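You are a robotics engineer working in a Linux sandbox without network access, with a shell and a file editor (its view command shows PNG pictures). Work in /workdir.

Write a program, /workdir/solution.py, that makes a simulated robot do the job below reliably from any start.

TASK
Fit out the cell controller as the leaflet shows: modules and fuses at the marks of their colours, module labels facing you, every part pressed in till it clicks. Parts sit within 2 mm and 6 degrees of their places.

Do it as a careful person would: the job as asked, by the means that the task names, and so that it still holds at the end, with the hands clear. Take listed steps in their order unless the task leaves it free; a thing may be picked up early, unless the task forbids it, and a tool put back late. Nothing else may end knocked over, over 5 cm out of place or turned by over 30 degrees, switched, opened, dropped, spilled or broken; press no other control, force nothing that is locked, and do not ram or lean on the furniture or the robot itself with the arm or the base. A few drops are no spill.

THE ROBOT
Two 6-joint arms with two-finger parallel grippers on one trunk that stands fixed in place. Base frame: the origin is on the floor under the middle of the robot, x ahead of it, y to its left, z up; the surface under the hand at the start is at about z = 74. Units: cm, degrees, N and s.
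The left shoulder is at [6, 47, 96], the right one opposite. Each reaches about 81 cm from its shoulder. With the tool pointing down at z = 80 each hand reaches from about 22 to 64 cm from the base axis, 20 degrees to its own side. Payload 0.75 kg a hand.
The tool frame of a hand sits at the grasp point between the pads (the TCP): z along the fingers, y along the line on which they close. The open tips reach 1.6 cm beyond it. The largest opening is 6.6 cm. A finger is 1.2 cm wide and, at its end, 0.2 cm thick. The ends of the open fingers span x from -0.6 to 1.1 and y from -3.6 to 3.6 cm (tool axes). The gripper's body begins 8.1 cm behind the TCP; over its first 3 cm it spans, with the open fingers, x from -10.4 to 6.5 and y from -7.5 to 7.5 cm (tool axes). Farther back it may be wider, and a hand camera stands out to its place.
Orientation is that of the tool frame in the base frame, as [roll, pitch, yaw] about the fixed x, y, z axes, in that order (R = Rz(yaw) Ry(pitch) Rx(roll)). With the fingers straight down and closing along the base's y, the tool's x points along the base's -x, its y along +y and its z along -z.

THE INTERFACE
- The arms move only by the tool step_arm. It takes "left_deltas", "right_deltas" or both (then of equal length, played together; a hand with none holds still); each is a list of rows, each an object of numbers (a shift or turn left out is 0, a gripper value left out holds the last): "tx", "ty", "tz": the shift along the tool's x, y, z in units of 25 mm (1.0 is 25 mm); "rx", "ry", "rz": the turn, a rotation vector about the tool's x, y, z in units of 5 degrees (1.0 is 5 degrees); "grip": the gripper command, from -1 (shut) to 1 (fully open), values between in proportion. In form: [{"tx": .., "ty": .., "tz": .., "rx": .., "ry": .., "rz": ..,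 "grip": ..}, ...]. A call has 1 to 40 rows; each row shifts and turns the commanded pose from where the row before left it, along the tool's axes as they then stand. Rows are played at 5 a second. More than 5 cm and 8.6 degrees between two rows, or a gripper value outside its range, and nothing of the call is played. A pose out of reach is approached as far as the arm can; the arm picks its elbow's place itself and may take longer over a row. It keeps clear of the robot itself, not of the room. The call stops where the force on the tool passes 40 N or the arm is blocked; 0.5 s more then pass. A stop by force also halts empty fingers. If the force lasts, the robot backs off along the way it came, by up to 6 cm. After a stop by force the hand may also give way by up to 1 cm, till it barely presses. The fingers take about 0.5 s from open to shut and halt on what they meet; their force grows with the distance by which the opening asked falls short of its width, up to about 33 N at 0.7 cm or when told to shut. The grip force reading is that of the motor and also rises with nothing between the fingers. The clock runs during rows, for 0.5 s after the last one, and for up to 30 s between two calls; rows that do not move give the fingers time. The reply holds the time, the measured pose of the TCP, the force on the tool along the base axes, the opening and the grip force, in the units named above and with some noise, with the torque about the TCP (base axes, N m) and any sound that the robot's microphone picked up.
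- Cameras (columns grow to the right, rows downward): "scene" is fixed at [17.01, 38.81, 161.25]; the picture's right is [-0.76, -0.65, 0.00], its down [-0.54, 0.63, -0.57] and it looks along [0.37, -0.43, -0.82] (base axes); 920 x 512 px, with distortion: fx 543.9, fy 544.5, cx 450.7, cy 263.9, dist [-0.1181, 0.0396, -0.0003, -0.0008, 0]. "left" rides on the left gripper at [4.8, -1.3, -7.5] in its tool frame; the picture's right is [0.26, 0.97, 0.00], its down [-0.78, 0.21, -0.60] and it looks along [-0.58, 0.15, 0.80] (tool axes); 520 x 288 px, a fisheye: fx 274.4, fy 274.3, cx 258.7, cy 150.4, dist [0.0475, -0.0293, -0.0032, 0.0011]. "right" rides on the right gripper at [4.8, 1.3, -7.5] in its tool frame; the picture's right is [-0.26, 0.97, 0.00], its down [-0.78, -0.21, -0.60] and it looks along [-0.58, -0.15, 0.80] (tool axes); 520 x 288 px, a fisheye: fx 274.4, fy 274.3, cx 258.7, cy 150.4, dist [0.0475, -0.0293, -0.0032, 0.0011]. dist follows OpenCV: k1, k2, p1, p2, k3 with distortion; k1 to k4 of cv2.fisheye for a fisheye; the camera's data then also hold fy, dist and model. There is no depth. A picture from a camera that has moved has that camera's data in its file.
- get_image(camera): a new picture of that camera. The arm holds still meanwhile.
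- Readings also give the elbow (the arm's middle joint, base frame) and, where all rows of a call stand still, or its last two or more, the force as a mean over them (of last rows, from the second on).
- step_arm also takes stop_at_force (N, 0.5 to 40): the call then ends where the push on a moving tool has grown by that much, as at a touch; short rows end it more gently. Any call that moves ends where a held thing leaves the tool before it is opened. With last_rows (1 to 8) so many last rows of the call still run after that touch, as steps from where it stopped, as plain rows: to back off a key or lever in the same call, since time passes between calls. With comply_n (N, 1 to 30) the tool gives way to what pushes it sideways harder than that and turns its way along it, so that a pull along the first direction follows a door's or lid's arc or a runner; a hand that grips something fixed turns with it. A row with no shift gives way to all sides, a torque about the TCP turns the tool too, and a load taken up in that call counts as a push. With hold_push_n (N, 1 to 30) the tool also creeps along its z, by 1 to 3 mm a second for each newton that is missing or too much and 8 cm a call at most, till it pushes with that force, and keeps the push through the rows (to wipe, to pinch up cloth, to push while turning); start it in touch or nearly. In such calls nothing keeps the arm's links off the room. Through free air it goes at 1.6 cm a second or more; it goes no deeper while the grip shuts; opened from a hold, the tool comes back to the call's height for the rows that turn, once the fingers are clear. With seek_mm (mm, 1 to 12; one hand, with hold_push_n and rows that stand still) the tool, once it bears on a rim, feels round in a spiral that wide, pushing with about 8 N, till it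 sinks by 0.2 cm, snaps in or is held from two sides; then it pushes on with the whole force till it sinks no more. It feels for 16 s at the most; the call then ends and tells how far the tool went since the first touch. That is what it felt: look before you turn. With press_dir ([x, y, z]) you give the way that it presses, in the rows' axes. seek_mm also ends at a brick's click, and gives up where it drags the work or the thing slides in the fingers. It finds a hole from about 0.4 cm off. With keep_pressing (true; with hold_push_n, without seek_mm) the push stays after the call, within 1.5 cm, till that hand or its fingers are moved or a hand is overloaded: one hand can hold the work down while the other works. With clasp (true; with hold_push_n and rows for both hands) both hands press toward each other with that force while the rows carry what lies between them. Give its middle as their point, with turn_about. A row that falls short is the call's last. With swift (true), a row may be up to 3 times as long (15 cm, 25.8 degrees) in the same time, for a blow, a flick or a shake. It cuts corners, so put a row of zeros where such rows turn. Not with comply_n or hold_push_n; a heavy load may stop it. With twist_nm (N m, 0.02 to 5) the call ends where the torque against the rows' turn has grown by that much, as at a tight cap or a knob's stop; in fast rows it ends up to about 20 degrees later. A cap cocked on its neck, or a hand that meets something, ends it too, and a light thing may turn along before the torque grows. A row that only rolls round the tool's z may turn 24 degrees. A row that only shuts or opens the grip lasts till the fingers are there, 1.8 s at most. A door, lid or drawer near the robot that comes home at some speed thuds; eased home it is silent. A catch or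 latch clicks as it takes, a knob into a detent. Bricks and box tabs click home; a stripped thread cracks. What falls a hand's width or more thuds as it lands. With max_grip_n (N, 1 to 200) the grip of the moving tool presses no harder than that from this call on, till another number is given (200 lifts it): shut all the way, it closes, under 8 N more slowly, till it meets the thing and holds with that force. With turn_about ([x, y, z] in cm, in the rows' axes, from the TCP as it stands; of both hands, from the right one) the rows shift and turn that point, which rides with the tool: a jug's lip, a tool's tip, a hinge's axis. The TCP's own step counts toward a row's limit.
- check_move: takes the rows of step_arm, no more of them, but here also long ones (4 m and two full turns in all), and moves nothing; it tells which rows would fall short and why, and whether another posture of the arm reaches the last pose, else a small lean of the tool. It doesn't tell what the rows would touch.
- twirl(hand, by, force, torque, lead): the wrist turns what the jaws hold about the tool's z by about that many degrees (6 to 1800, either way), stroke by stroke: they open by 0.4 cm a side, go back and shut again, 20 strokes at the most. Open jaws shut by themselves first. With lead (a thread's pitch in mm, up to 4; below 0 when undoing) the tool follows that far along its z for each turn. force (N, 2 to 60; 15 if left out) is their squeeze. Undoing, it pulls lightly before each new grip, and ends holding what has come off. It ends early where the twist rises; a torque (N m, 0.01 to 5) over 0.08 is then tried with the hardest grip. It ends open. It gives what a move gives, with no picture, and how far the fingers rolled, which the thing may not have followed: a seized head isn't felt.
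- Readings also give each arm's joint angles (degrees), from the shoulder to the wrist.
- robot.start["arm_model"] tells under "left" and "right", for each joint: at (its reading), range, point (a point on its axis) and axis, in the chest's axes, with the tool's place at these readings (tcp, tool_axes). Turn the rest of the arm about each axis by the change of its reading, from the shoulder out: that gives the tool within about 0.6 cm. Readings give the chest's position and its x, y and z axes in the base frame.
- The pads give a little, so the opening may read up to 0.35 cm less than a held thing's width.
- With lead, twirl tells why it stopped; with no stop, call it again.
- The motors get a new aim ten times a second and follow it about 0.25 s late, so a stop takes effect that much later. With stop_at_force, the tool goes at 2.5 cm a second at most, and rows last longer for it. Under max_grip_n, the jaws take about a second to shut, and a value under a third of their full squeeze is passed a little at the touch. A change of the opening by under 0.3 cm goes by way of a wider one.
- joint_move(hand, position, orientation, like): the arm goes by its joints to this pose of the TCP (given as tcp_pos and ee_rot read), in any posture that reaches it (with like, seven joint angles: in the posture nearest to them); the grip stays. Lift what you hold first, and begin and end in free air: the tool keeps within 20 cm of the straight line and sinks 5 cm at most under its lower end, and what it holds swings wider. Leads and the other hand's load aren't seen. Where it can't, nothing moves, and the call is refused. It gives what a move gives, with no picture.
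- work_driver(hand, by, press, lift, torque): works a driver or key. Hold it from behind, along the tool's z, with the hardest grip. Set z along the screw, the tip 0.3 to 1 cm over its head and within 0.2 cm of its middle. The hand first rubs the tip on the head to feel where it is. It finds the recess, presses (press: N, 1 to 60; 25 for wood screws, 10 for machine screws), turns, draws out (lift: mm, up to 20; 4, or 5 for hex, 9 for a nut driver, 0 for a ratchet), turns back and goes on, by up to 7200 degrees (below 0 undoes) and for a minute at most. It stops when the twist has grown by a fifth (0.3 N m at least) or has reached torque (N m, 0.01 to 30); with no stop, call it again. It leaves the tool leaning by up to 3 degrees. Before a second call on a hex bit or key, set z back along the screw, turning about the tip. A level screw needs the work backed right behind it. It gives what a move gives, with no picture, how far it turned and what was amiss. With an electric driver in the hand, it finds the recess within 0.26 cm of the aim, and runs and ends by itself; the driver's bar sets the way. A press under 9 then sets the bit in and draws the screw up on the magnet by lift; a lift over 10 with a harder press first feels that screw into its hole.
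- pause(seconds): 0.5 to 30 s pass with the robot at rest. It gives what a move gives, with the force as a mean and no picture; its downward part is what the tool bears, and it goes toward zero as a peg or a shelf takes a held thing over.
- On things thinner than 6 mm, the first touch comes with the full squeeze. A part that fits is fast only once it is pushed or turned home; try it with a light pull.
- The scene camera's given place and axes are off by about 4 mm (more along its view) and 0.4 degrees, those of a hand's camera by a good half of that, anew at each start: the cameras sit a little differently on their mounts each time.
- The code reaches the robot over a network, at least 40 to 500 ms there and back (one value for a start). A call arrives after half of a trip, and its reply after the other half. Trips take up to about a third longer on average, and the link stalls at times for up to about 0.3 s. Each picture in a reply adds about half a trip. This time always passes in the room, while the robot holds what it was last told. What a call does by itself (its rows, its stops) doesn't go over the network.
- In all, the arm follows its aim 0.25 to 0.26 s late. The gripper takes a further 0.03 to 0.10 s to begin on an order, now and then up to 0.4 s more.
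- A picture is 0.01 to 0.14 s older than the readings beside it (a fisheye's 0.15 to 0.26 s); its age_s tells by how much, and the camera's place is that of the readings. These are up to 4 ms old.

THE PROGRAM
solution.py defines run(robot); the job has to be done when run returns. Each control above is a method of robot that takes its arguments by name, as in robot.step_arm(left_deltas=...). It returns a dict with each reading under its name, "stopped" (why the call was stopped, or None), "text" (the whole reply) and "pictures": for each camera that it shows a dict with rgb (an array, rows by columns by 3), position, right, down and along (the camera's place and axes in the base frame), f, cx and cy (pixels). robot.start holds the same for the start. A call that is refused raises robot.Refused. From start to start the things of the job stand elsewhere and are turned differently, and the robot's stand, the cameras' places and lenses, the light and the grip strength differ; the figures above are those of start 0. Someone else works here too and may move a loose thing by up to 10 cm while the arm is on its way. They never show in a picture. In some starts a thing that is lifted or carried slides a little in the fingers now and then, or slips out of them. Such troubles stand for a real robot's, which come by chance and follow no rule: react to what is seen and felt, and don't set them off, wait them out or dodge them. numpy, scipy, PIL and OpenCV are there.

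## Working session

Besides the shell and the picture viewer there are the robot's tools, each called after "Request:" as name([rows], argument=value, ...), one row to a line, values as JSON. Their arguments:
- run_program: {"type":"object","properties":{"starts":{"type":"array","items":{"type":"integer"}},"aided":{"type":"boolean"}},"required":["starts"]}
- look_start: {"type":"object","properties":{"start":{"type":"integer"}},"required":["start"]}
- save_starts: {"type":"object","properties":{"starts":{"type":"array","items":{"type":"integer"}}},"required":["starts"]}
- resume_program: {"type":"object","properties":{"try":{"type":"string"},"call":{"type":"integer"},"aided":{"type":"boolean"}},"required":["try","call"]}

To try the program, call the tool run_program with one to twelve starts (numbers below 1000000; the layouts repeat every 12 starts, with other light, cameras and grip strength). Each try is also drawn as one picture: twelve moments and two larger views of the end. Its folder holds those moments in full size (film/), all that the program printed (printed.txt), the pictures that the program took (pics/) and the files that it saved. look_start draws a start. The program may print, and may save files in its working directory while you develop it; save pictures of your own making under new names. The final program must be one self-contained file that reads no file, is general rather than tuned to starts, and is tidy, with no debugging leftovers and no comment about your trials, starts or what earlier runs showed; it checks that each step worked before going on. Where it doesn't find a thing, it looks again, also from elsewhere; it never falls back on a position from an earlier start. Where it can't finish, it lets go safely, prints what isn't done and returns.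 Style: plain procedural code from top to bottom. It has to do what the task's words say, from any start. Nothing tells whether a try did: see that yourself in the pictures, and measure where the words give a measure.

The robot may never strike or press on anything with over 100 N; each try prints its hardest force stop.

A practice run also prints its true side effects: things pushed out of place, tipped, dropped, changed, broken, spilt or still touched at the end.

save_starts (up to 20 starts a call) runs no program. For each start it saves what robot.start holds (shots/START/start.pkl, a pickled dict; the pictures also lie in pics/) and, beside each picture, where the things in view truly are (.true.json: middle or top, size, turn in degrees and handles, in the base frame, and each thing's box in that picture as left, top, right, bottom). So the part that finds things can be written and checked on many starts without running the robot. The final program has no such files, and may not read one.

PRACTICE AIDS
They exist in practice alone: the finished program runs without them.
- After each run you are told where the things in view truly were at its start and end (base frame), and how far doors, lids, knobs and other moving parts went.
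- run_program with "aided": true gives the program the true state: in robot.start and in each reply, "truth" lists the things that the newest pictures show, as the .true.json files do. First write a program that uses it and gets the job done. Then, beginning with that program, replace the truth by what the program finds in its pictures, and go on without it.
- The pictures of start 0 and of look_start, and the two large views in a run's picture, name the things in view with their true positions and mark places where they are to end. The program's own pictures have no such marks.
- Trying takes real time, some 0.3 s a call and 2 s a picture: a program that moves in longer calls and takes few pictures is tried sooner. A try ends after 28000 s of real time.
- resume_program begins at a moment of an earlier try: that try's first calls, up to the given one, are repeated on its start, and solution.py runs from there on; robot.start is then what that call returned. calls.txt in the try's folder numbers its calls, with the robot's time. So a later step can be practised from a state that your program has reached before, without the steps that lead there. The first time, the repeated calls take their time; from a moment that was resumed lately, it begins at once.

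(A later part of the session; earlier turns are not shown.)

```bash
cd /workdir && ls -la . src dev && wc -l src/*.py && cat mk.sh && cat src/a_head.py src/b_shapes.py
```

```text
.:
total 108
drwxr-xr-x 10 agent agent  4096 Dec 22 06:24 .
drwxr-xr-x 22 root  root   4096 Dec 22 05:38 ..
drwxr-xr-x  2 agent agent  4096 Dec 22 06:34 __pycache__
drwxr-xr-x  2 agent agent  4096 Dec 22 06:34 dev
-rwxr-xr-x  1 agent agent   205 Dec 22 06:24 mk.sh
drwxr-xr-x  2 agent agent  4096 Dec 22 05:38 pics
drwxr-xr-x 12 agent agent  4096 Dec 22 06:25 runs
drwxr-xr-x 14 agent agent  4096 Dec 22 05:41 shots
-rw-r--r--  1 agent agent 63977 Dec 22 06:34 solution.py
drwxr-xr-x  2 agent agent  4096 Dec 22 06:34 src
drwxr-xr-x  3 agent agent  4096 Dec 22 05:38 start0
drwxr-xr-x  2 agent agent  4096 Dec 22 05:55 v

dev:
total 702000
drwxr-xr-x  2 agent agent      4096 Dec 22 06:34 .
drwxr-xr-x 10 agent agent      4096 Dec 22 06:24 ..
-rw-r--r--  1 agent agent      2763 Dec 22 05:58 ba.py
-rw-r--r--  1 agent agent 374709771 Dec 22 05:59 ba1.pkl
-rw-r--r--  1 agent agent 343942522 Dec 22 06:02 ba2.pkl
-rw-r--r--  1 agent agent      5585 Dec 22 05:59 ba2.py
-rw-r--r--  1 agent agent      2188 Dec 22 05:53 base0.py
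-rw-r--r--  1 agent agent      1800 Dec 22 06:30 col.py
-rw-r--r--  1 agent agent      1519 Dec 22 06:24 dbg.py
-rw-r--r--  1 agent agent       489 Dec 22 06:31 ed.py
-rw-r--r--  1 agent agent      2038 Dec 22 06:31 ev.py
-rw-r--r--  1 agent agent      2471 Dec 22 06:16 exp1.py
-rw-r--r--  1 agent agent      1150 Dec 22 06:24 exp2.py
-rw-r--r--  1 agent agent      1717 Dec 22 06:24 fake.py
-rw-r--r--  1 agent agent       415 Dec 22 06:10 fing.pkl
-rw-r--r--  1 agent agent      3680 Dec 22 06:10 fing.py
-rw-r--r--  1 agent agent      1069 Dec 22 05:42 geo.py
-rw-r--r--  1 agent agent     62827 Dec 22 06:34 lib.py
-rw-r--r--  1 agent agent       841 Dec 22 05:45 mont.py
-rw-r--r--  1 agent agent      1839 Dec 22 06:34 pl.py
-rw-r--r--  1 agent agent      1202 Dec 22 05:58 t1.py
-rw-r--r--  1 agent agent      1216 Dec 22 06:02 t2.py
-rw-r--r--  1 agent agent      1299 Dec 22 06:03 t3.py
-rw-r--r--  1 agent agent      1792 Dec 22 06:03 t4.py
-rw-r--r--  1 agent agent      1077 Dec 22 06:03 t5.py
-rw-r--r--  1 agent agent      1269 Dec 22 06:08 t6.py
-rw-r--r--  1 agent agent      1964 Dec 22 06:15 t7.py
-rw-r--r--  1 agent agent       403 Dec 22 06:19 t8.py
-rw-r--r--  1 agent agent      8061 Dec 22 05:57 vis0.py
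-rw-r--r--  1 agent agent       620 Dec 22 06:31 z.py

src:
total 80
drwxr-xr-x  2 agent agent  4096 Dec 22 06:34 .
drwxr-xr-x 10 agent agent  4096 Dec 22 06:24 ..
-rw-r--r--  1 agent agent  1817 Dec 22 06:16 a_head.py
-rw-r--r--  1 agent agent  6546 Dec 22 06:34 b_shapes.py
-rw-r--r--  1 agent agent 11768 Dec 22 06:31 c_vision.py
-rw-r--r--  1 agent agent  8296 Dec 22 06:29 d_kin.py
-rw-r--r--  1 agent agent 15111 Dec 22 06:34 e_motion.py
-rw-r--r--  1 agent agent 10178 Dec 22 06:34 f_find.py
-rw-r--r--  1 agent agent  7592 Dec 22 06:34 g_plan.py
   69 src/a_head.py
  122 src/b_shapes.py
  212 src/c_vision.py
  169 src/d_kin.py
  292 src/e_motion.py
  185 src/f_find.py
  134 src/g_plan.py
 1183 total
#!/bin/bash
cd /workdir; if [ -n "$1" ]; then cat src/*.py dev/dbg.py dev/$1.py > solution.py; else cat src/*.py > solution.py; fi
(cat src/*.py dev/dbg.py) > dev/lib.py; python3 -m py_compile solution.py
"""Fits out the cell controller: modules, transceivers, terminal plugs, relays and fuses.

Lengths are in cm and angles in radians unless a name or a comment says otherwise.
A pose is a 4 x 4 matrix. A part's frame lies in the middle of its foot, with z up
and x pointing away from the robot when the part sits in its place.
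"""
import cv2
import numpy as np
from scipy.spatial.transform import Rotation

DEG = np.pi / 180
X, Y, Z = np.eye(3)


# ---------------------------------------------------------------- poses

def pose(position=(0, 0, 0), rotation=np.eye(3)):
    out = np.zeros(np.shape(rotation)[:-2] + (4, 4))
    out[..., :3, :3], out[..., :3, 3], out[..., 3, 3] = rotation, position, 1
    return out


def inverse(T):
    return pose(-T[:3, :3].T @ T[:3, 3], T[:3, :3].T)


def apply(T, points):
    return points @ np.swapaxes(T[..., :3, :3], -1, -2) + (T[:3, 3] if T.ndim == 2 else T[:, None, :3, 3])


def turn(axis, angle):
    return Rotation.from_rotvec(np.multiply.outer(angle, axis)).as_matrix()


def rotvec(R):
    return Rotation.from_matrix(R).as_rotvec()


def shifted(T, step):
    return pose(T[:3, 3] + step, T[:3, :3])


def nudged(T, twist, about):
    """T after a shift and a turn about a point, both given along the base axes."""
    R = turn(twist[3:], 1.0)
    return pose(about + twist[:3] - R @ about, R) @ T


def difference(A, B):
    """The shift and the turn, along the base axes, that lead from B to A."""
    return np.r_[A[:3, 3] - B[:3, 3], rotvec(A[:3, :3] @ B[:3, :3].T)]


def yaw_of(T):
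    return np.arctan2(T[1, 0] - T[0, 1], T[0, 0] + T[1, 1])


def lean_of(T):
    return np.arccos(np.clip(T[2, 2], -1, 1))


def unit(v):
    return v / (np.linalg.norm(v, axis=-1, keepdims=True) + 1e-9)


def wrapped(angle):
    return (angle + np.pi) % (2 * np.pi) - np.pi


# ---------------------------------------------------------------- what the things look like

PAINT = dict(mat=(88, 125, 98), plate=(160, 165, 150), rail=(150, 160, 142), black=(55, 56, 52),
             pit=(28, 30, 26), gold=(165, 135, 50), white=(215, 215, 195), led=(80, 210, 90),
             orange=(210, 120, 40), steel=(70, 85, 72), power=(130, 136, 128), network=(50, 92, 150),
             input=(205, 210, 190), drive=(58, 58, 54), safety=(200, 170, 35), plug=(66, 135, 70),
             relay=(210, 120, 40), red=(165, 40, 35), blue=(50, 100, 170), fibre=(135, 85, 165),
             holder=(55, 56, 52))
MODULES = ('power', 'network', 'input', 'drive', 'safety')
SIZE = dict({name: (5.57, 2.98, 6.02) for name in MODULES}, plug=(3.74, 1.74, 2.48), relay=(2.71, 2.14, 4.03),
            red=(2.6, 1.43, 2.62), blue=(2.6, 1.43, 2.62), fibre=(1.2, 1.37, 4.92), holder=(3.95, 7.94, 2.42))
FOOT = 0.8
SOCKET_FLOOR, HOLDER_FLOOR = 1.35, 0.5
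BAY_X, BAY_Y = 3.51, (9.2, 4.6, 0, -4.6, -9.2)
ROW_X, RELAY_Y, FUSE_Y = -4.3, (9.2, 4.6, 0), dict(red=-5.2, blue=-9.4)
SLOT_X, CAGE_X, CAGE_DEPTH = 0.41, (1.71, -0.9), 2.5


def block(x, y, length, width, low, high, paint, shade=1.0):
    return [(x - length / 2, y - width / 2, low, x + length / 2, y + width / 2, high,
             *np.multiply(PAINT[paint], shade))]


def pierced(x, y, length, width, low, high, paint, holes):
    """A block with holes (x, y, length, width) in a row along x."""
    boxes, start, colour = [], x - length / 2, PAINT[paint]
    for hx, hy, hl, hw in holes:
        boxes += [(start, y - width / 2, low, hx - hl / 2, y + width / 2, high, *colour),
                  (hx - hl / 2, y - width / 2, low, hx + hl / 2, hy - hw / 2, high, *colour),
                  (hx - hl / 2, hy + hw / 2, low, hx + hl / 2, y + width / 2, high, *colour)]
        start = hx + hl / 2
    return boxes + [(start, y - width / 2, low, x + length / 2, y + width / 2, high, *colour)]


def lining(x, y, length, width, low, high, paint, shade=1.0):
    """The floor and the four walls of a hole."""
    skin = 0.008
    boxes = block(x, y, length, width, low, low + skin, paint, shade)
    for side in (-0.5, 0.5):
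        boxes += block(x + side * length, y, skin, width, low, high - skin, paint, shade)
        boxes += block(x, y + side * width, length, skin, low, high - skin, paint, shade)
    return boxes


def plate_boxes():
    boxes = block(0.1, 0, 16.94, 27.95, 0, 0.34, 'plate') + block(3.5, 0, 6.7, 23.5, 0.34, 1.13, 'pit', 1.3)
    for name, y in zip(MODULES, BAY_Y):
        hole, low, high = (BAY_X, y, 4.51, 2.31), y - 2.3 - 0.3 * (y < -9), y + 2.3 + 0.3 * (y > 9)
        boxes += pierced(3.5, (low + high) / 2, 6.79, high - low, 1.13, 2.13, 'rail', [hole])
        boxes += pierced(3.42, y, 6.36, 4.08, 2.13, 2.15, name, [hole]) + lining(*hole, 1.15, 2.15, 'pit', 1.4)
        boxes += block(BAY_X, y, 3.44, 1.25, 1.15, 1.17, 'gold')
    for y, width in [(y, 2.77) for y in RELAY_Y] + [(y, 2.27) for y in FUSE_Y.values()]:
        hole = (ROW_X, y, 2.3, width - 1.06)
        boxes += pierced(ROW_X, y, 3.77, width, 0.34, 2.12, 'black', [hole]) + lining(*hole, 1.34, 2.12, 'pit')
        boxes += block(ROW_X, y, 1.43, hole[3] / 2, 1.34, 1.36, 'gold')
    for name, y in FUSE_Y.items():
        boxes += block(-7.15, y, 1.28, 2.79, 0.34, 0.36, name)
    return boxes


def part_boxes(kind):
    length, width, height = SIZE[kind]
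    if kind in MODULES:
        cages = kind == 'network'
        holes = [(x, 0, 0.95, 1.44) for x in sorted(CAGE_X)] if cages else [(SLOT_X, 0, 3.31, 1.27)]
        floor = height - (CAGE_DEPTH if cages else FOOT)
        boxes = block(0, 0, 4.4, 2.2, 0, FOOT, 'pit') + block(0, 0, length, width, FOOT, floor, kind)
        boxes += pierced(0, 0, length, width, floor, height, kind, holes)
        for hole in holes:
            boxes += lining(*hole, floor, height, kind, 0.3 if cages else 0.5)
        for y in (-0.8, 0, 0.8):
            boxes += block(-2.33, y, 0.49, 0.43, height, height + 0.06, 'led')
        return boxes + block(-length / 2, 0, 0.02, 2.61, 1.38, 5.45, 'white', 1.2)
    if kind == 'plug':
        boxes = block(0, 0, 3.2, 1.15, 0, FOOT, kind, 0.5) + block(0, 0, length, width, FOOT, height, kind)
        for i in range(6):
            boxes += block((i - 2.5) * 0.59, 0, 0.36, 0.36, height, height + 0.06, 'orange')
        return boxes
    if kind == 'relay':
        return (block(0, 0, 2.2, 1.6, 0, FOOT, 'pit') + block(0, 0, length, width, FOOT, 1.18, 'pit')
                + block(0, 0, length, width, 1.18, height, kind)
                + block(0, 0, 1.22, 0.83, height, height + 0.025, 'white'))
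    if kind == 'fibre':
        return block(0, 0, 0.85, 1.35, 0, 4.44, 'steel') + block(0, 0, length, width, 4.44, height, kind)
    if kind == 'holder':
        return block(0, 0, length, width, 0, height, kind)
    return block(0, 0, 2.2, 1.1, 0, FOOT, 'gold', 0.7) + block(0, 0, length, width, FOOT, height, kind)


def make_shape(boxes, solids=None):
    """Painted boxes, points every millimetre along their edges, and the solids to keep clear of."""
    boxes = np.array(boxes, float)
    low, high = boxes[:, :3], boxes[:, 3:6]
    points, along, rank = [], [], []
    for box in boxes:
        ends = box[:6].reshape(2, 3)
        thin = ends[1] - ends[0] < 0.03
        if thin[:2].any() and box[6:].sum() < 400 or tuple(box[6:]) == PAINT['steel']:
            continue
        for a, i, j in np.ndindex(3, 2, 2):
            b, c = (a + 1) % 3, (a + 2) % 3
            if thin[a] or (thin[b] and not i) or (thin[c] and not j):
                continue
            span = ends[1, a] - ends[0, a] - 0.1
            count = max(1, int(span / 0.1))
            edge = np.zeros((count, 3))
            edge[:, a] = ends[0, a] + 0.05 + span * (np.arange(count) + 0.5) / count
            edge[:, b], edge[:, c] = ends[i, b], ends[j, c]
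            points.append(edge)
            along += [a] * count
            rank += list(np.arange(count) - count // 2)
    bounds = np.r_[low.min(0), high.max(0)]
    return dict(low=low, high=high, colour=boxes[:, 6:], points=np.vstack(points), along=np.array(along),
                rank=np.array(rank), bounds=bounds, solids=np.array(solids or [bounds])[:, :6])


SHAPES = {kind: make_shape(part_boxes(kind)) for kind in SIZE}
SHAPES['plate'] = make_shape(plate_boxes(), block(0.1, 0, 17, 28, 0, 0.4, 'plate')
                             + block(3.5, 0, 6.8, 23.6, 0, 2.15, 'rail')
                             + block(ROW_X, 0, 3.8, 21.2, 0, 2.15, 'black'))
```

```bash
cd /workdir && cat src/c_vision.py src/d_kin.py
```

```text
# ---------------------------------------------------------------- fitting shapes to pictures

CONTRAST = (1.6 * np.eye(3) - 0.8 / 3).astype('f4')     # gloss and shade make hue a surer cue than brightness


def camera_pose(picture):
    axes = np.transpose([picture['right'], picture['down'], picture['along']])
    return pose(picture['position'], Rotation.from_matrix(axes).as_matrix())


def project(view, points):
    """Pixels of points in the base frame."""
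    x, y, z = np.moveaxis((points - view['camera'][:3, 3]) @ view['camera'][:3, :3], -1, 0)
    d = view['dist']
    if view['model'] == 'fisheye':
        radius = np.hypot(x, y) + 1e-12
        angle = np.minimum(np.arctan2(radius, z), 1.4)
        a2 = angle * angle
        scale = angle * (1 + a2 * (d[0] + a2 * (d[1] + a2 * (d[2] + a2 * d[3])))) / radius
        u, v = x * scale, y * scale
    else:
        a, b = x / np.maximum(z, 1), y / np.maximum(z, 1)
        r2 = a * a + b * b
        scale = 1 + r2 * (d[0] + r2 * (d[1] + r2 * d[4]))
        u = a * scale + 2 * d[2] * a * b + d[3] * (r2 + 2 * a * a)
        v = b * scale + 2 * d[3] * a * b + d[2] * (r2 + 2 * b * b)
    return np.stack([u * view['f'] + view['cx'], v * view['fy'] + view['cy']], -1)


def read_pixels(image, pixels):
    grid = pixels.reshape(len(pixels), -1, 2).astype(np.float32)
    values = cv2.remap(image, grid[..., 0], grid[..., 1], cv2.INTER_LINEAR, borderMode=cv2.BORDER_CONSTANT)
    return values.reshape(pixels.shape[:-1] + image.shape[2:])


def hit_boxes(origin, slopes, low, high):
    """Where rays enter boxes, and where they pass each pair of faces."""
    a, b = (low - origin) * slopes[:, None], (high - origin) * slopes[:, None]
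    near, far = np.minimum(a, b), np.maximum(a, b)
    enter = np.maximum(np.maximum(near[..., 0], near[..., 1]), near[..., 2])
    leave = np.minimum(np.minimum(far[..., 0], far[..., 1]), far[..., 2])
    return np.where((enter <= leave) & (enter > 0), enter, np.inf), near


def cast_rays(view, rays, things):
    """For rays from the camera: the distance, the expected colour and which thing they meet."""
    origin = view['camera'][:3, 3]
    distance = (view['table'] - 0.3 - origin[2]) / np.minimum(rays[:, 2], -1e-3)
    colour = np.tile(np.array(PAINT['mat'], float), (len(rays), 1))
    owner = np.full(len(rays), -1)
    for index, thing in enumerate(things):
        shape, T = SHAPES[thing['kind']], thing['pose']
        start, local = apply(inverse(T), origin), rays @ T[:3, :3]
        slopes = 1 / np.where(abs(local) < 1e-9, 1e-9, local)
        i = np.flatnonzero(hit_boxes(start, slopes, shape['bounds'][:3], shape['bounds'][3:])[0][:, 0] < distance)
        if len(i):
            enter, near = hit_boxes(*(a.astype('f4') for a in (start, slopes[i], shape['low'], shape['high'])))
            each, box = np.arange(len(i)), enter.argmin(1)
            first, axis = enter[each, box], near[each, box].argmax(1)
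            keep = first < distance[i]
            i, box, axis = i[keep], box[keep], axis[keep]
            light = 0.6 - 0.4 * np.sign(local[i, axis]) * T[2, axis]
            distance[i], colour[i], owner[i] = first[keep], shape['colour'][box] * light[:, None], index
    return distance, colour, owner


def visible_edges(view, targets, others, gap=3.0, side=2.2, hidden_too=False):
    """Points on the targets' edges, `gap` pixels apart, that should show as clean colour steps."""
    things, origin = targets + others, view['camera'][:3, 3]
    shapes = [SHAPES[t['kind']] for t in targets]
    points = np.vstack([apply(t['pose'], s['points']) for t, s in zip(targets, shapes)])
    tangent = np.vstack([t['pose'][:3, :3].T[s['along']] for t, s in zip(targets, shapes)])
    rank = np.concatenate([s['rank'] for s in shapes])
    pixels = project(view, points)
    step = project(view, points + 0.1 * tangent) - pixels
    length, distance = np.linalg.norm(step, axis=1) + 1e-9, np.linalg.norm(points - origin, axis=1)
    rays = (points - origin) / distance[:, None]
    keep = rank % 2 ** np.clip(np.round(np.log2(gap / length)), 0, 5).astype(int) == 0
    keep &= (rays @ view['camera'][:3, 2] > 0.3) & (length > 0.025 * view['f'] / distance)
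    if not hidden_too:
        keep &= read_pixels(view['open'], pixels) > 0.99
    i = np.flatnonzero(keep)
    i = i[cast_rays(view, rays[i], things)[0] > distance[i] - 0.03]
    across = unit(np.cross(rays[i], tangent[i])) / view['f']
    _, colour, owner = cast_rays(view, np.vstack([rays[i] + s * across for s in (-side, -0.3, 0.3, side)]), things)
    colour, owner = colour.reshape(4, -1, 3), owner.reshape(4, -1)[1:3]
    normal = np.stack([-step[i, 1], step[i, 0]], 1) / length[i, None]
    normal *= np.sign(((project(view, origin + rays[i] + across) - pixels[i]) * normal).sum(1))[:, None]
    jumps = np.linalg.norm(np.diff(colour, axis=0), axis=2)
    keep = (jumps[1] > 18) & (jumps[0] < 14) & (jumps[2] < 14) & ((owner >= 0) & (owner < len(targets))).any(0)
    return dict(points=points[i[keep]], pixels=pixels[i[keep]], normal=normal[keep],
                change=unit((colour[2] - colour[1]) @ CONTRAST)[keep])


def match_edges(view, edges, reach):
    """How far along its normal each edge really lies (pixels), and how clearly it shows."""
    steps = np.arange(-reach - 1, reach + 1.01, 0.5)
    line = read_pixels(view['contrast'], edges['pixels'][:, None] + steps[:, None] * edges['normal'][:, None])
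    slope = line[:, 3:] + line[:, 2:-1] - line[:, 1:-2] - line[:, :-3]
    steps = (steps[3:] + steps[:-3]) / 2
    strength = (slope * edges['change'][:, None]).sum(2)
    agree = (strength / (np.linalg.norm(slope, axis=2) + 1e-6))[:, 1:-1]
    before, here, after = strength[:, :-2], strength[:, 1:-1], strength[:, 2:]
    peak = (here >= before) & (here > after) & (here > 6) & (agree > 0.5)
    score = peak * np.sqrt(abs(here)) * agree ** 2 / (1 + (steps[1:-1] / (0.7 * reach)) ** 2)
    best = np.arange(len(score)), score.argmax(1)
    a, b, c = before[best], here[best], after[best]
    offset = steps[best[1] + 1] + 0.25 * np.clip((a - c) / np.minimum(a - 2 * b + c, -1e-6), -1, 1)
    return offset, peak[best] * np.minimum(b / 30, 1)


def moved(things, move):
    return [dict(thing, pose=move @ thing['pose']) for thing in things]


def fit_edges(view, targets, others, about, spread, reaches, move=np.eye(4)):
    """The rigid move of the targets that lays their edges best on those in the picture.

    `spread` is how far they may be off: three shifts, and three turns about the point `about`.
    The result tells the move, its covariance, and how many and what share of the edges were found.
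    """
    prior = np.diag(1 / np.square(spread))
    result = dict(move=move, covariance=np.linalg.inv(prior), count=0, share=0.0, scatter=1.0)
    for reach in reaches:
        edges = visible_edges(view, moved(targets, move), others)
        if len(edges['points']) < 8:
            return dict(result, count=0, share=0.0)
        offset, clarity = match_edges(view, edges, reach)
        normal, rest = edges['normal'], apply(inverse(move), edges['points'])
        wanted = edges['pixels'] + offset[:, None] * normal
        for _ in range(4):
            points, centre = apply(move, rest), apply(move, about)
            pixels = project(view, points)
            error = ((wanted - pixels) * normal).sum(1)
            slope = np.stack([((project(view, points + 1e-3 * e) - pixels) * normal).sum(1) for e in (X, Y, Z)], 1)
            J = 1e3 * np.hstack([slope, np.cross(points - centre, slope)])
            weight = clarity / (1 + (error / (0.25 * reach)) ** 2)
            covariance = np.linalg.inv((J.T * weight) @ J + prior)
            so_far = np.r_[centre - about, rotvec(move[:3, :3])]
            move = nudged(move, covariance @ ((J.T * weight) @ error - prior @ so_far), centre)
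        found = (abs(error) < 1) & (clarity > 0)
        result = dict(move=move, covariance=covariance, count=int(found.sum()), share=found.mean(),
                      scatter=np.minimum(abs(error), 1).mean())
    return result


def slopes_of(view, blur):
    """The picture's colour slopes along columns and rows, nearly of unit length where they are clear."""
    key = 'slopes', round(blur, 1)
    if key not in view:
        image = cv2.GaussianBlur(view['contrast'], (0, 0), key[1])
        slopes = np.dstack([cv2.Sobel(image, -1, 1, 0), cv2.Sobel(image, -1, 0, 1)]) / 8
        slopes *= (view['open'] / np.sqrt((slopes * slopes).sum(2) + 9))[..., None]
        view[key] = np.pad(slopes, ((1, 1), (1, 1), (0, 0)))
    return view[key]


def score_edges(view, edges, pixels, blur):
    """How well the edges agree with the picture, for many ways to lay them on it."""
    slopes = slopes_of(view, blur)
    column, row = np.moveaxis(np.rint(pixels + 1).astype(int), -1, 0)
    seen = slopes[np.clip(row, 0, slopes.shape[0] - 1), np.clip(column, 0, slopes.shape[1] - 1)]
    expected = np.hstack([edges['change'] * edges['normal'][:, :1], edges['change'] * edges['normal'][:, 1:]])
    return np.einsum('...nc,nc->...', seen, expected.astype('f4'))


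def search_edges(view, targets, others, axis, about, angles, ways, reach, count=13):
    """The best of many moves of the targets: turns about an axis, and shifts along two ways."""
    grid = np.linspace(-reach, reach, count)
    pitch = (grid[1] - grid[0]) * view['f'] / np.linalg.norm(about - view['camera'][:3, 3])
    best = 0.0, np.eye(4)
    for angle in angles:
        move = nudged(np.eye(4), np.r_[0, 0, 0, angle * axis], about)
        edges = visible_edges(view, moved(targets, move), others, max(3, pitch * 2), 1.0, hidden_too=True)
        if len(edges['points']) >= 8:
            u, v = ((project(view, edges['points'] + 0.1 * way) - edges['pixels']) / 0.1 for way in ways)
            pixels = edges['pixels'] + grid[:, None, None, None] * u + grid[:, None, None] * v
            score = score_edges(view, edges, pixels, max(1.0, 0.6 * pitch)) / len(edges['points'])
            i, j = np.unravel_index(score.argmax(), score.shape)
            if score[i, j] > best[0]:
                best = score[i, j], shifted(move, grid[i] * ways[0] + grid[j] * ways[1])
    return best


def finger_outlines(opening):
    """The corners of the convex pieces that make up both fingers, in the tool frame."""
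    return [piece * [1, side, 1] + [0, side * opening / 2, 0] for side in (-1, 1) for piece in FINGER]


def make_view(picture, camera, table, tool=None, opening=None):
    """A picture made ready for fitting; 'open' is 1 where neither a finger nor the border is."""
    view = dict(picture, camera=camera, table=table)
    view['image'] = cv2.GaussianBlur(picture['rgb'].astype('f4'), (0, 0), 0.6)
    covered = np.zeros(picture['rgb'].shape[:2], np.uint8)
    if tool is not None:
        blend = np.linspace(0, 1, 6)[:, None, None, None]
        for corners in finger_outlines(opening):
            points = apply(tool, (corners[:, None] * blend + corners * (1 - blend)).reshape(-1, 3))
            points = points[(points - camera[:3, 3]) @ camera[:3, 2] > 0.3]
            cv2.fillConvexPoly(covered, cv2.convexHull(np.rint(project(view, points)).astype(np.int32)), 1)
        covered = cv2.dilate(covered, cv2.getStructuringElement(cv2.MORPH_ELLIPSE, (11, 11)))
    view['open'] = np.pad(1 - covered[3:-3, 3:-3], 3).astype('f4')
    mat = view['image'][view['open'] > 0]
    greenness = mat[:, 1] / (mat[:, [0, 2]].max(1) + 1)
    mat = mat[(greenness > 1.1) & (greenness > np.percentile(greenness, 60))]
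    if len(mat) > 500:
        view['image'] *= np.array(PAINT['mat'], 'f4') / np.median(mat, 0)
    view['contrast'] = view['image'] @ CONTRAST
    view['image'] = np.where(picture['rgb'] > 247, np.maximum(view['image'], 225), view['image'])
    return view


# ---------------------------------------------------------------- arm kinematics

JOINTS = [0, 1, 3, 4, 5, 6]
STIFFNESS = np.array([120, 330, 280, 45, 85, 20])       # N m for a radian
SAG = np.array([0, 1.4, 0.7, 0, 0, 0]) * DEG            # how far the joints rest beyond their aim
PLAY = np.array([0.27, 0.8, 0.35, 0.15, 0.15, 0.2]) * DEG  # how far they trail it either way


def make_arm(robot, side):
    """The state of one arm. Joint angles are signed as on the right arm."""
    model, start = robot.start['arm_model'][side], robot.start
    points = np.array(model['point'], float)
    upper = points[3] - points[1]
    sign = 1 if side == 'right' else -1
    signs = np.array([sign, 1, 1, sign, 1, sign])
    limits = np.sort(np.array(model['range'])[JOINTS] * signs[:, None]) * DEG
    axes = [[-sign * .256, .9667, 0], [-.776, -sign * .2055, -.5965], [-.5766, -sign * .1528, .8026]]
    arm = dict(side=side, sign=sign, low=limits[:, 0], high=limits[:, 1],
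               shoulder=points[1] + start['chest position'], upper=np.linalg.norm(upper),
               bend=np.arctan2(np.hypot(*upper[:2]), upper[2]) - model['at'][1] * DEG,
               fore=np.linalg.norm(points[5] - points[3]), hand=np.linalg.norm(model['tcp'] - points[5]),
               mount=pose([4.765, sign * 1.26, -7.5], Rotation.from_matrix(np.transpose(axes)).as_matrix()),
               offset=np.zeros(6), mount_error=np.zeros(6), heading=np.ones(6), held=None, grip=1.0,
               read=np.array(start[side + '_joint angles'])[JOINTS] * signs * DEG, signs=signs)
    arm['bias'] = (camera_pose(start['pictures'][side]) @ inverse(arm['mount']))[:3, 3] - start[side + '_tcp_pos']
    take_reading(arm, start)
    arm['command'] = arm['read'].copy()
    return arm


def chain(arm, q):
    """The tool's pose, and each joint's axis and a point on it, for one or many joint vectors."""
    q = np.moveaxis(q, -1, 0)
    waist = turn(Z, q[0])
    elbow = arm['shoulder'] + arm['upper'] * (waist @ turn(Y, q[1] + arm['bend']))[..., 2]
    fore = waist @ turn(Y, q[1] + q[2])
    wrist = elbow + arm['fore'] * fore[..., 2]
    hand = fore @ turn(Z, q[3]) @ turn(Y, q[4])
    shoulder = arm['shoulder'] + 0 * wrist
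    axes = np.stack([Z + 0 * wrist, waist[..., 1], waist[..., 1], fore[..., 2], hand[..., 1], hand[..., 2]], -2)
    pivots = np.stack([shoulder, shoulder, elbow, wrist, wrist, wrist], -2)
    return pose(wrist + arm['hand'] * hand[..., 2], hand @ turn(Z, q[5])), axes, pivots


def forward(arm, q):
    return chain(arm, q)[0]


def jacobian(arm, q, point):
    _, axes, pivots = chain(arm, q)
    return np.vstack([np.cross(axes, point - pivots).T, axes.T])


def solve_joints(arm, T, near=None):
    """Joint vectors for one or many tool poses, with the wrist bent the way that `near` has it."""
    to_wrist = T[..., :3, 3] - arm['hand'] * T[..., :3, 2] - arm['shoulder']
    x, y, z = np.moveaxis(to_wrist, -1, 0)
    a, b = arm['upper'], arm['fore']
    elbow = np.arccos(np.clip((x * x + y * y + z * z - a * a - b * b) / (2 * a * b), -1, 1))
    waist = np.arctan2(y, x)
    lift = np.arctan2(np.hypot(x, y), z) - np.arctan2(b * np.sin(elbow), a + b * np.cos(elbow))
    rest = np.swapaxes(turn(Z, waist) @ turn(Y, lift + elbow), -1, -2) @ T[..., :3, :3]
    way = 1 if near is None or near[4] >= 0 else -1
    roll = np.arctan2(way * rest[..., 1, 2], way * rest[..., 0, 2])
    pitch = way * np.arccos(np.clip(rest[..., 2, 2], -1, 1))
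    spin = np.arctan2(way * rest[..., 2, 1], -way * rest[..., 2, 0])
    q = np.stack([waist, lift - arm['bend'], elbow + arm['bend'], roll, pitch, spin], -1)
    return q if near is None else near + wrapped(q - near)


def take_reading(arm, reply):
    side = arm['side']
    rotation = Rotation.from_euler('xyz', reply[side + '_ee_rot'], degrees=True).as_matrix()
    arm['read'] = solve_joints(arm, pose(reply[side + '_tcp_pos'] + arm['bias'], rotation), arm['read'])
    arm['opening'] = reply[side + '_opening']
    arm['force'] = np.array(reply[side + '_wrist_force'], float)


def joints_of(arm):
    """Where the joints truly are: the readings plus the offsets that the calibration found."""
    return arm['read'] + arm['offset']


def tool_of(arm):
    return forward(arm, joints_of(arm))


def mount_of(arm):
    return arm['mount'] @ pose(arm['mount_error'][:3], turn(arm['mount_error'][3:], 1.0))


def leaning(pitch, heading=0.0, camera_on_top=True):
    """The tool's axes with the fingers leaning from straight down toward `heading`, closing level."""
    roll = turn(Z, np.pi if camera_on_top else 0.0)
    return turn(Z, heading) @ turn(Y, np.pi - pitch) @ roll


def joint_room(arm, q):
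    """How far joint vectors stay inside the joints' ranges and short of a straight elbow or wrist."""
    read = q - arm['offset']
    return np.minimum(np.minimum(read - arm['low'], arm['high'] - read).min(-1),
                      np.minimum(read[..., 2] - arm['bend'] - 6 * DEG, read[..., 4] - 8 * DEG))


def joints_for(arm, T):
    q = solve_joints(arm, T)
    return wrapped(q - arm['offset']) + arm['offset']


# ---------------------------------------------------------------- keeping clear of things

def grid_points(*axes):
    return np.stack(np.meshgrid(*axes, indexing='ij'), -1).reshape(-1, len(axes))


def finger_points():
    rows = []
    for z in (1.55, 1.1, 0.6, 0, -0.6, -1.3, -2, -2.8, -3.6):
        t = (1.6 - z) / 5.2
        rows.append(grid_points(np.linspace(-0.4 - 1.2 * t, 1.05 + 1.3 * t, 4), [0.4 * t, 0.25 + 2 * t], [z]))
    return np.vstack(rows + [grid_points([-2.8, -1, 1, 2.8], [0.5, 2.5], [-4.8, -6, -7.5])])


FINGER = [np.array([(0.13, 0, 1.4), (0.91, 0, 1.45), (-0.23, 0.1, 1.0), (0.93, 0.37, 1.1), (-2.84, 0.98, -6.8),
                    (2.33, 0.4, -3.9), (-1.37, 2, -3.3), (2.13, 2.42, -4.3)]),
          np.array([(2 + 0.88 * np.cos(a), y, -5.25 + 0.88 * np.sin(a))
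                    for a in np.arange(10) * np.pi / 5 for y in (0.52, 2.44)]),
          grid_points([-1.5, 2.3], [0.52, 2.44], [-8.1, -6])]
FINGER_POINTS = finger_points()
BODY_POINTS = np.vstack([grid_points([-2, 2], np.linspace(-7, 7, 9), [-8.6, -10.6]),
                         grid_points([3.5, 6], [-2.5, 0, 2.5], [-7.5, -10.6]),
                         [(x, y, z) for x, z in ((-4, -11), (-6, -10.8), (-7.8, -10.4), (-9.5, -10), (-10.3, -11.6),
                                                 (-8, -13.5)) for y in (-2, -0.7, 0.7, 2)]])
BODY_RADIUS, LINK_RADIUS = 0.6, 4.5


def box_points(kind, spacing=0.6):
    """Points on a part's surface, in its own frame."""
    size = np.array(SIZE[kind])
    points = grid_points(*(np.linspace(-0.5, 0.5, int(s / spacing) + 2) for s in size))
    return (points[abs(points).max(1) > 0.49] + [0, 0, 0.5]) * size


def distance_to(things, points):
    """Each point's distance from the nearest of the things; negative inside one."""
    nearest = np.full(points.shape[:-1], np.inf)
    for thing in things:
        local = apply(inverse(thing['pose']), points)
        for solid in thing.get('solids', SHAPES[thing['kind']]['solids']):
            out = np.maximum(solid[:3] - local, local - solid[3:])
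            nearest = np.minimum(nearest, np.linalg.norm(np.maximum(out, 0), axis=-1) + np.minimum(out.max(-1), 0))
    return nearest


def clearance(cell, arm, q, opening, ignore=(), load=None):
    """The least gap between the arm (and a load in its fingers) and the room, over joint vectors."""
    tool, _, pivots = chain(arm, np.atleast_2d(q))
    fingers = np.vstack([(FINGER_POINTS + [0, opening / 2, 0]) * [1, side, 1] for side in (-1, 1)])
    groups = [(apply(tool, fingers), 0.0), (apply(tool, BODY_POINTS), BODY_RADIUS),
              (apply(tool, np.outer([-14, -17, -20], Z)), LINK_RADIUS),
              (pivots[:, 2:3] + (pivots[:, 3:4] - pivots[:, 2:3]) * np.linspace(0, 1, 6)[:, None], LINK_RADIUS)]
    if load is not None:
        groups.append((apply(tool @ load['in_hand'], box_points(load['kind'], 1.5)), 0.0))
    points = np.concatenate([p for p, _ in groups], 1)
    radius = np.concatenate([np.full(p.shape[1], r) for p, r in groups])
    things = [t for t in cell['things'] + cell['zones'] if not any(t is other for other in (*ignore, load))]
    return (np.minimum(distance_to(things, points), points[..., 2] - cell['table']) - radius).min()
```

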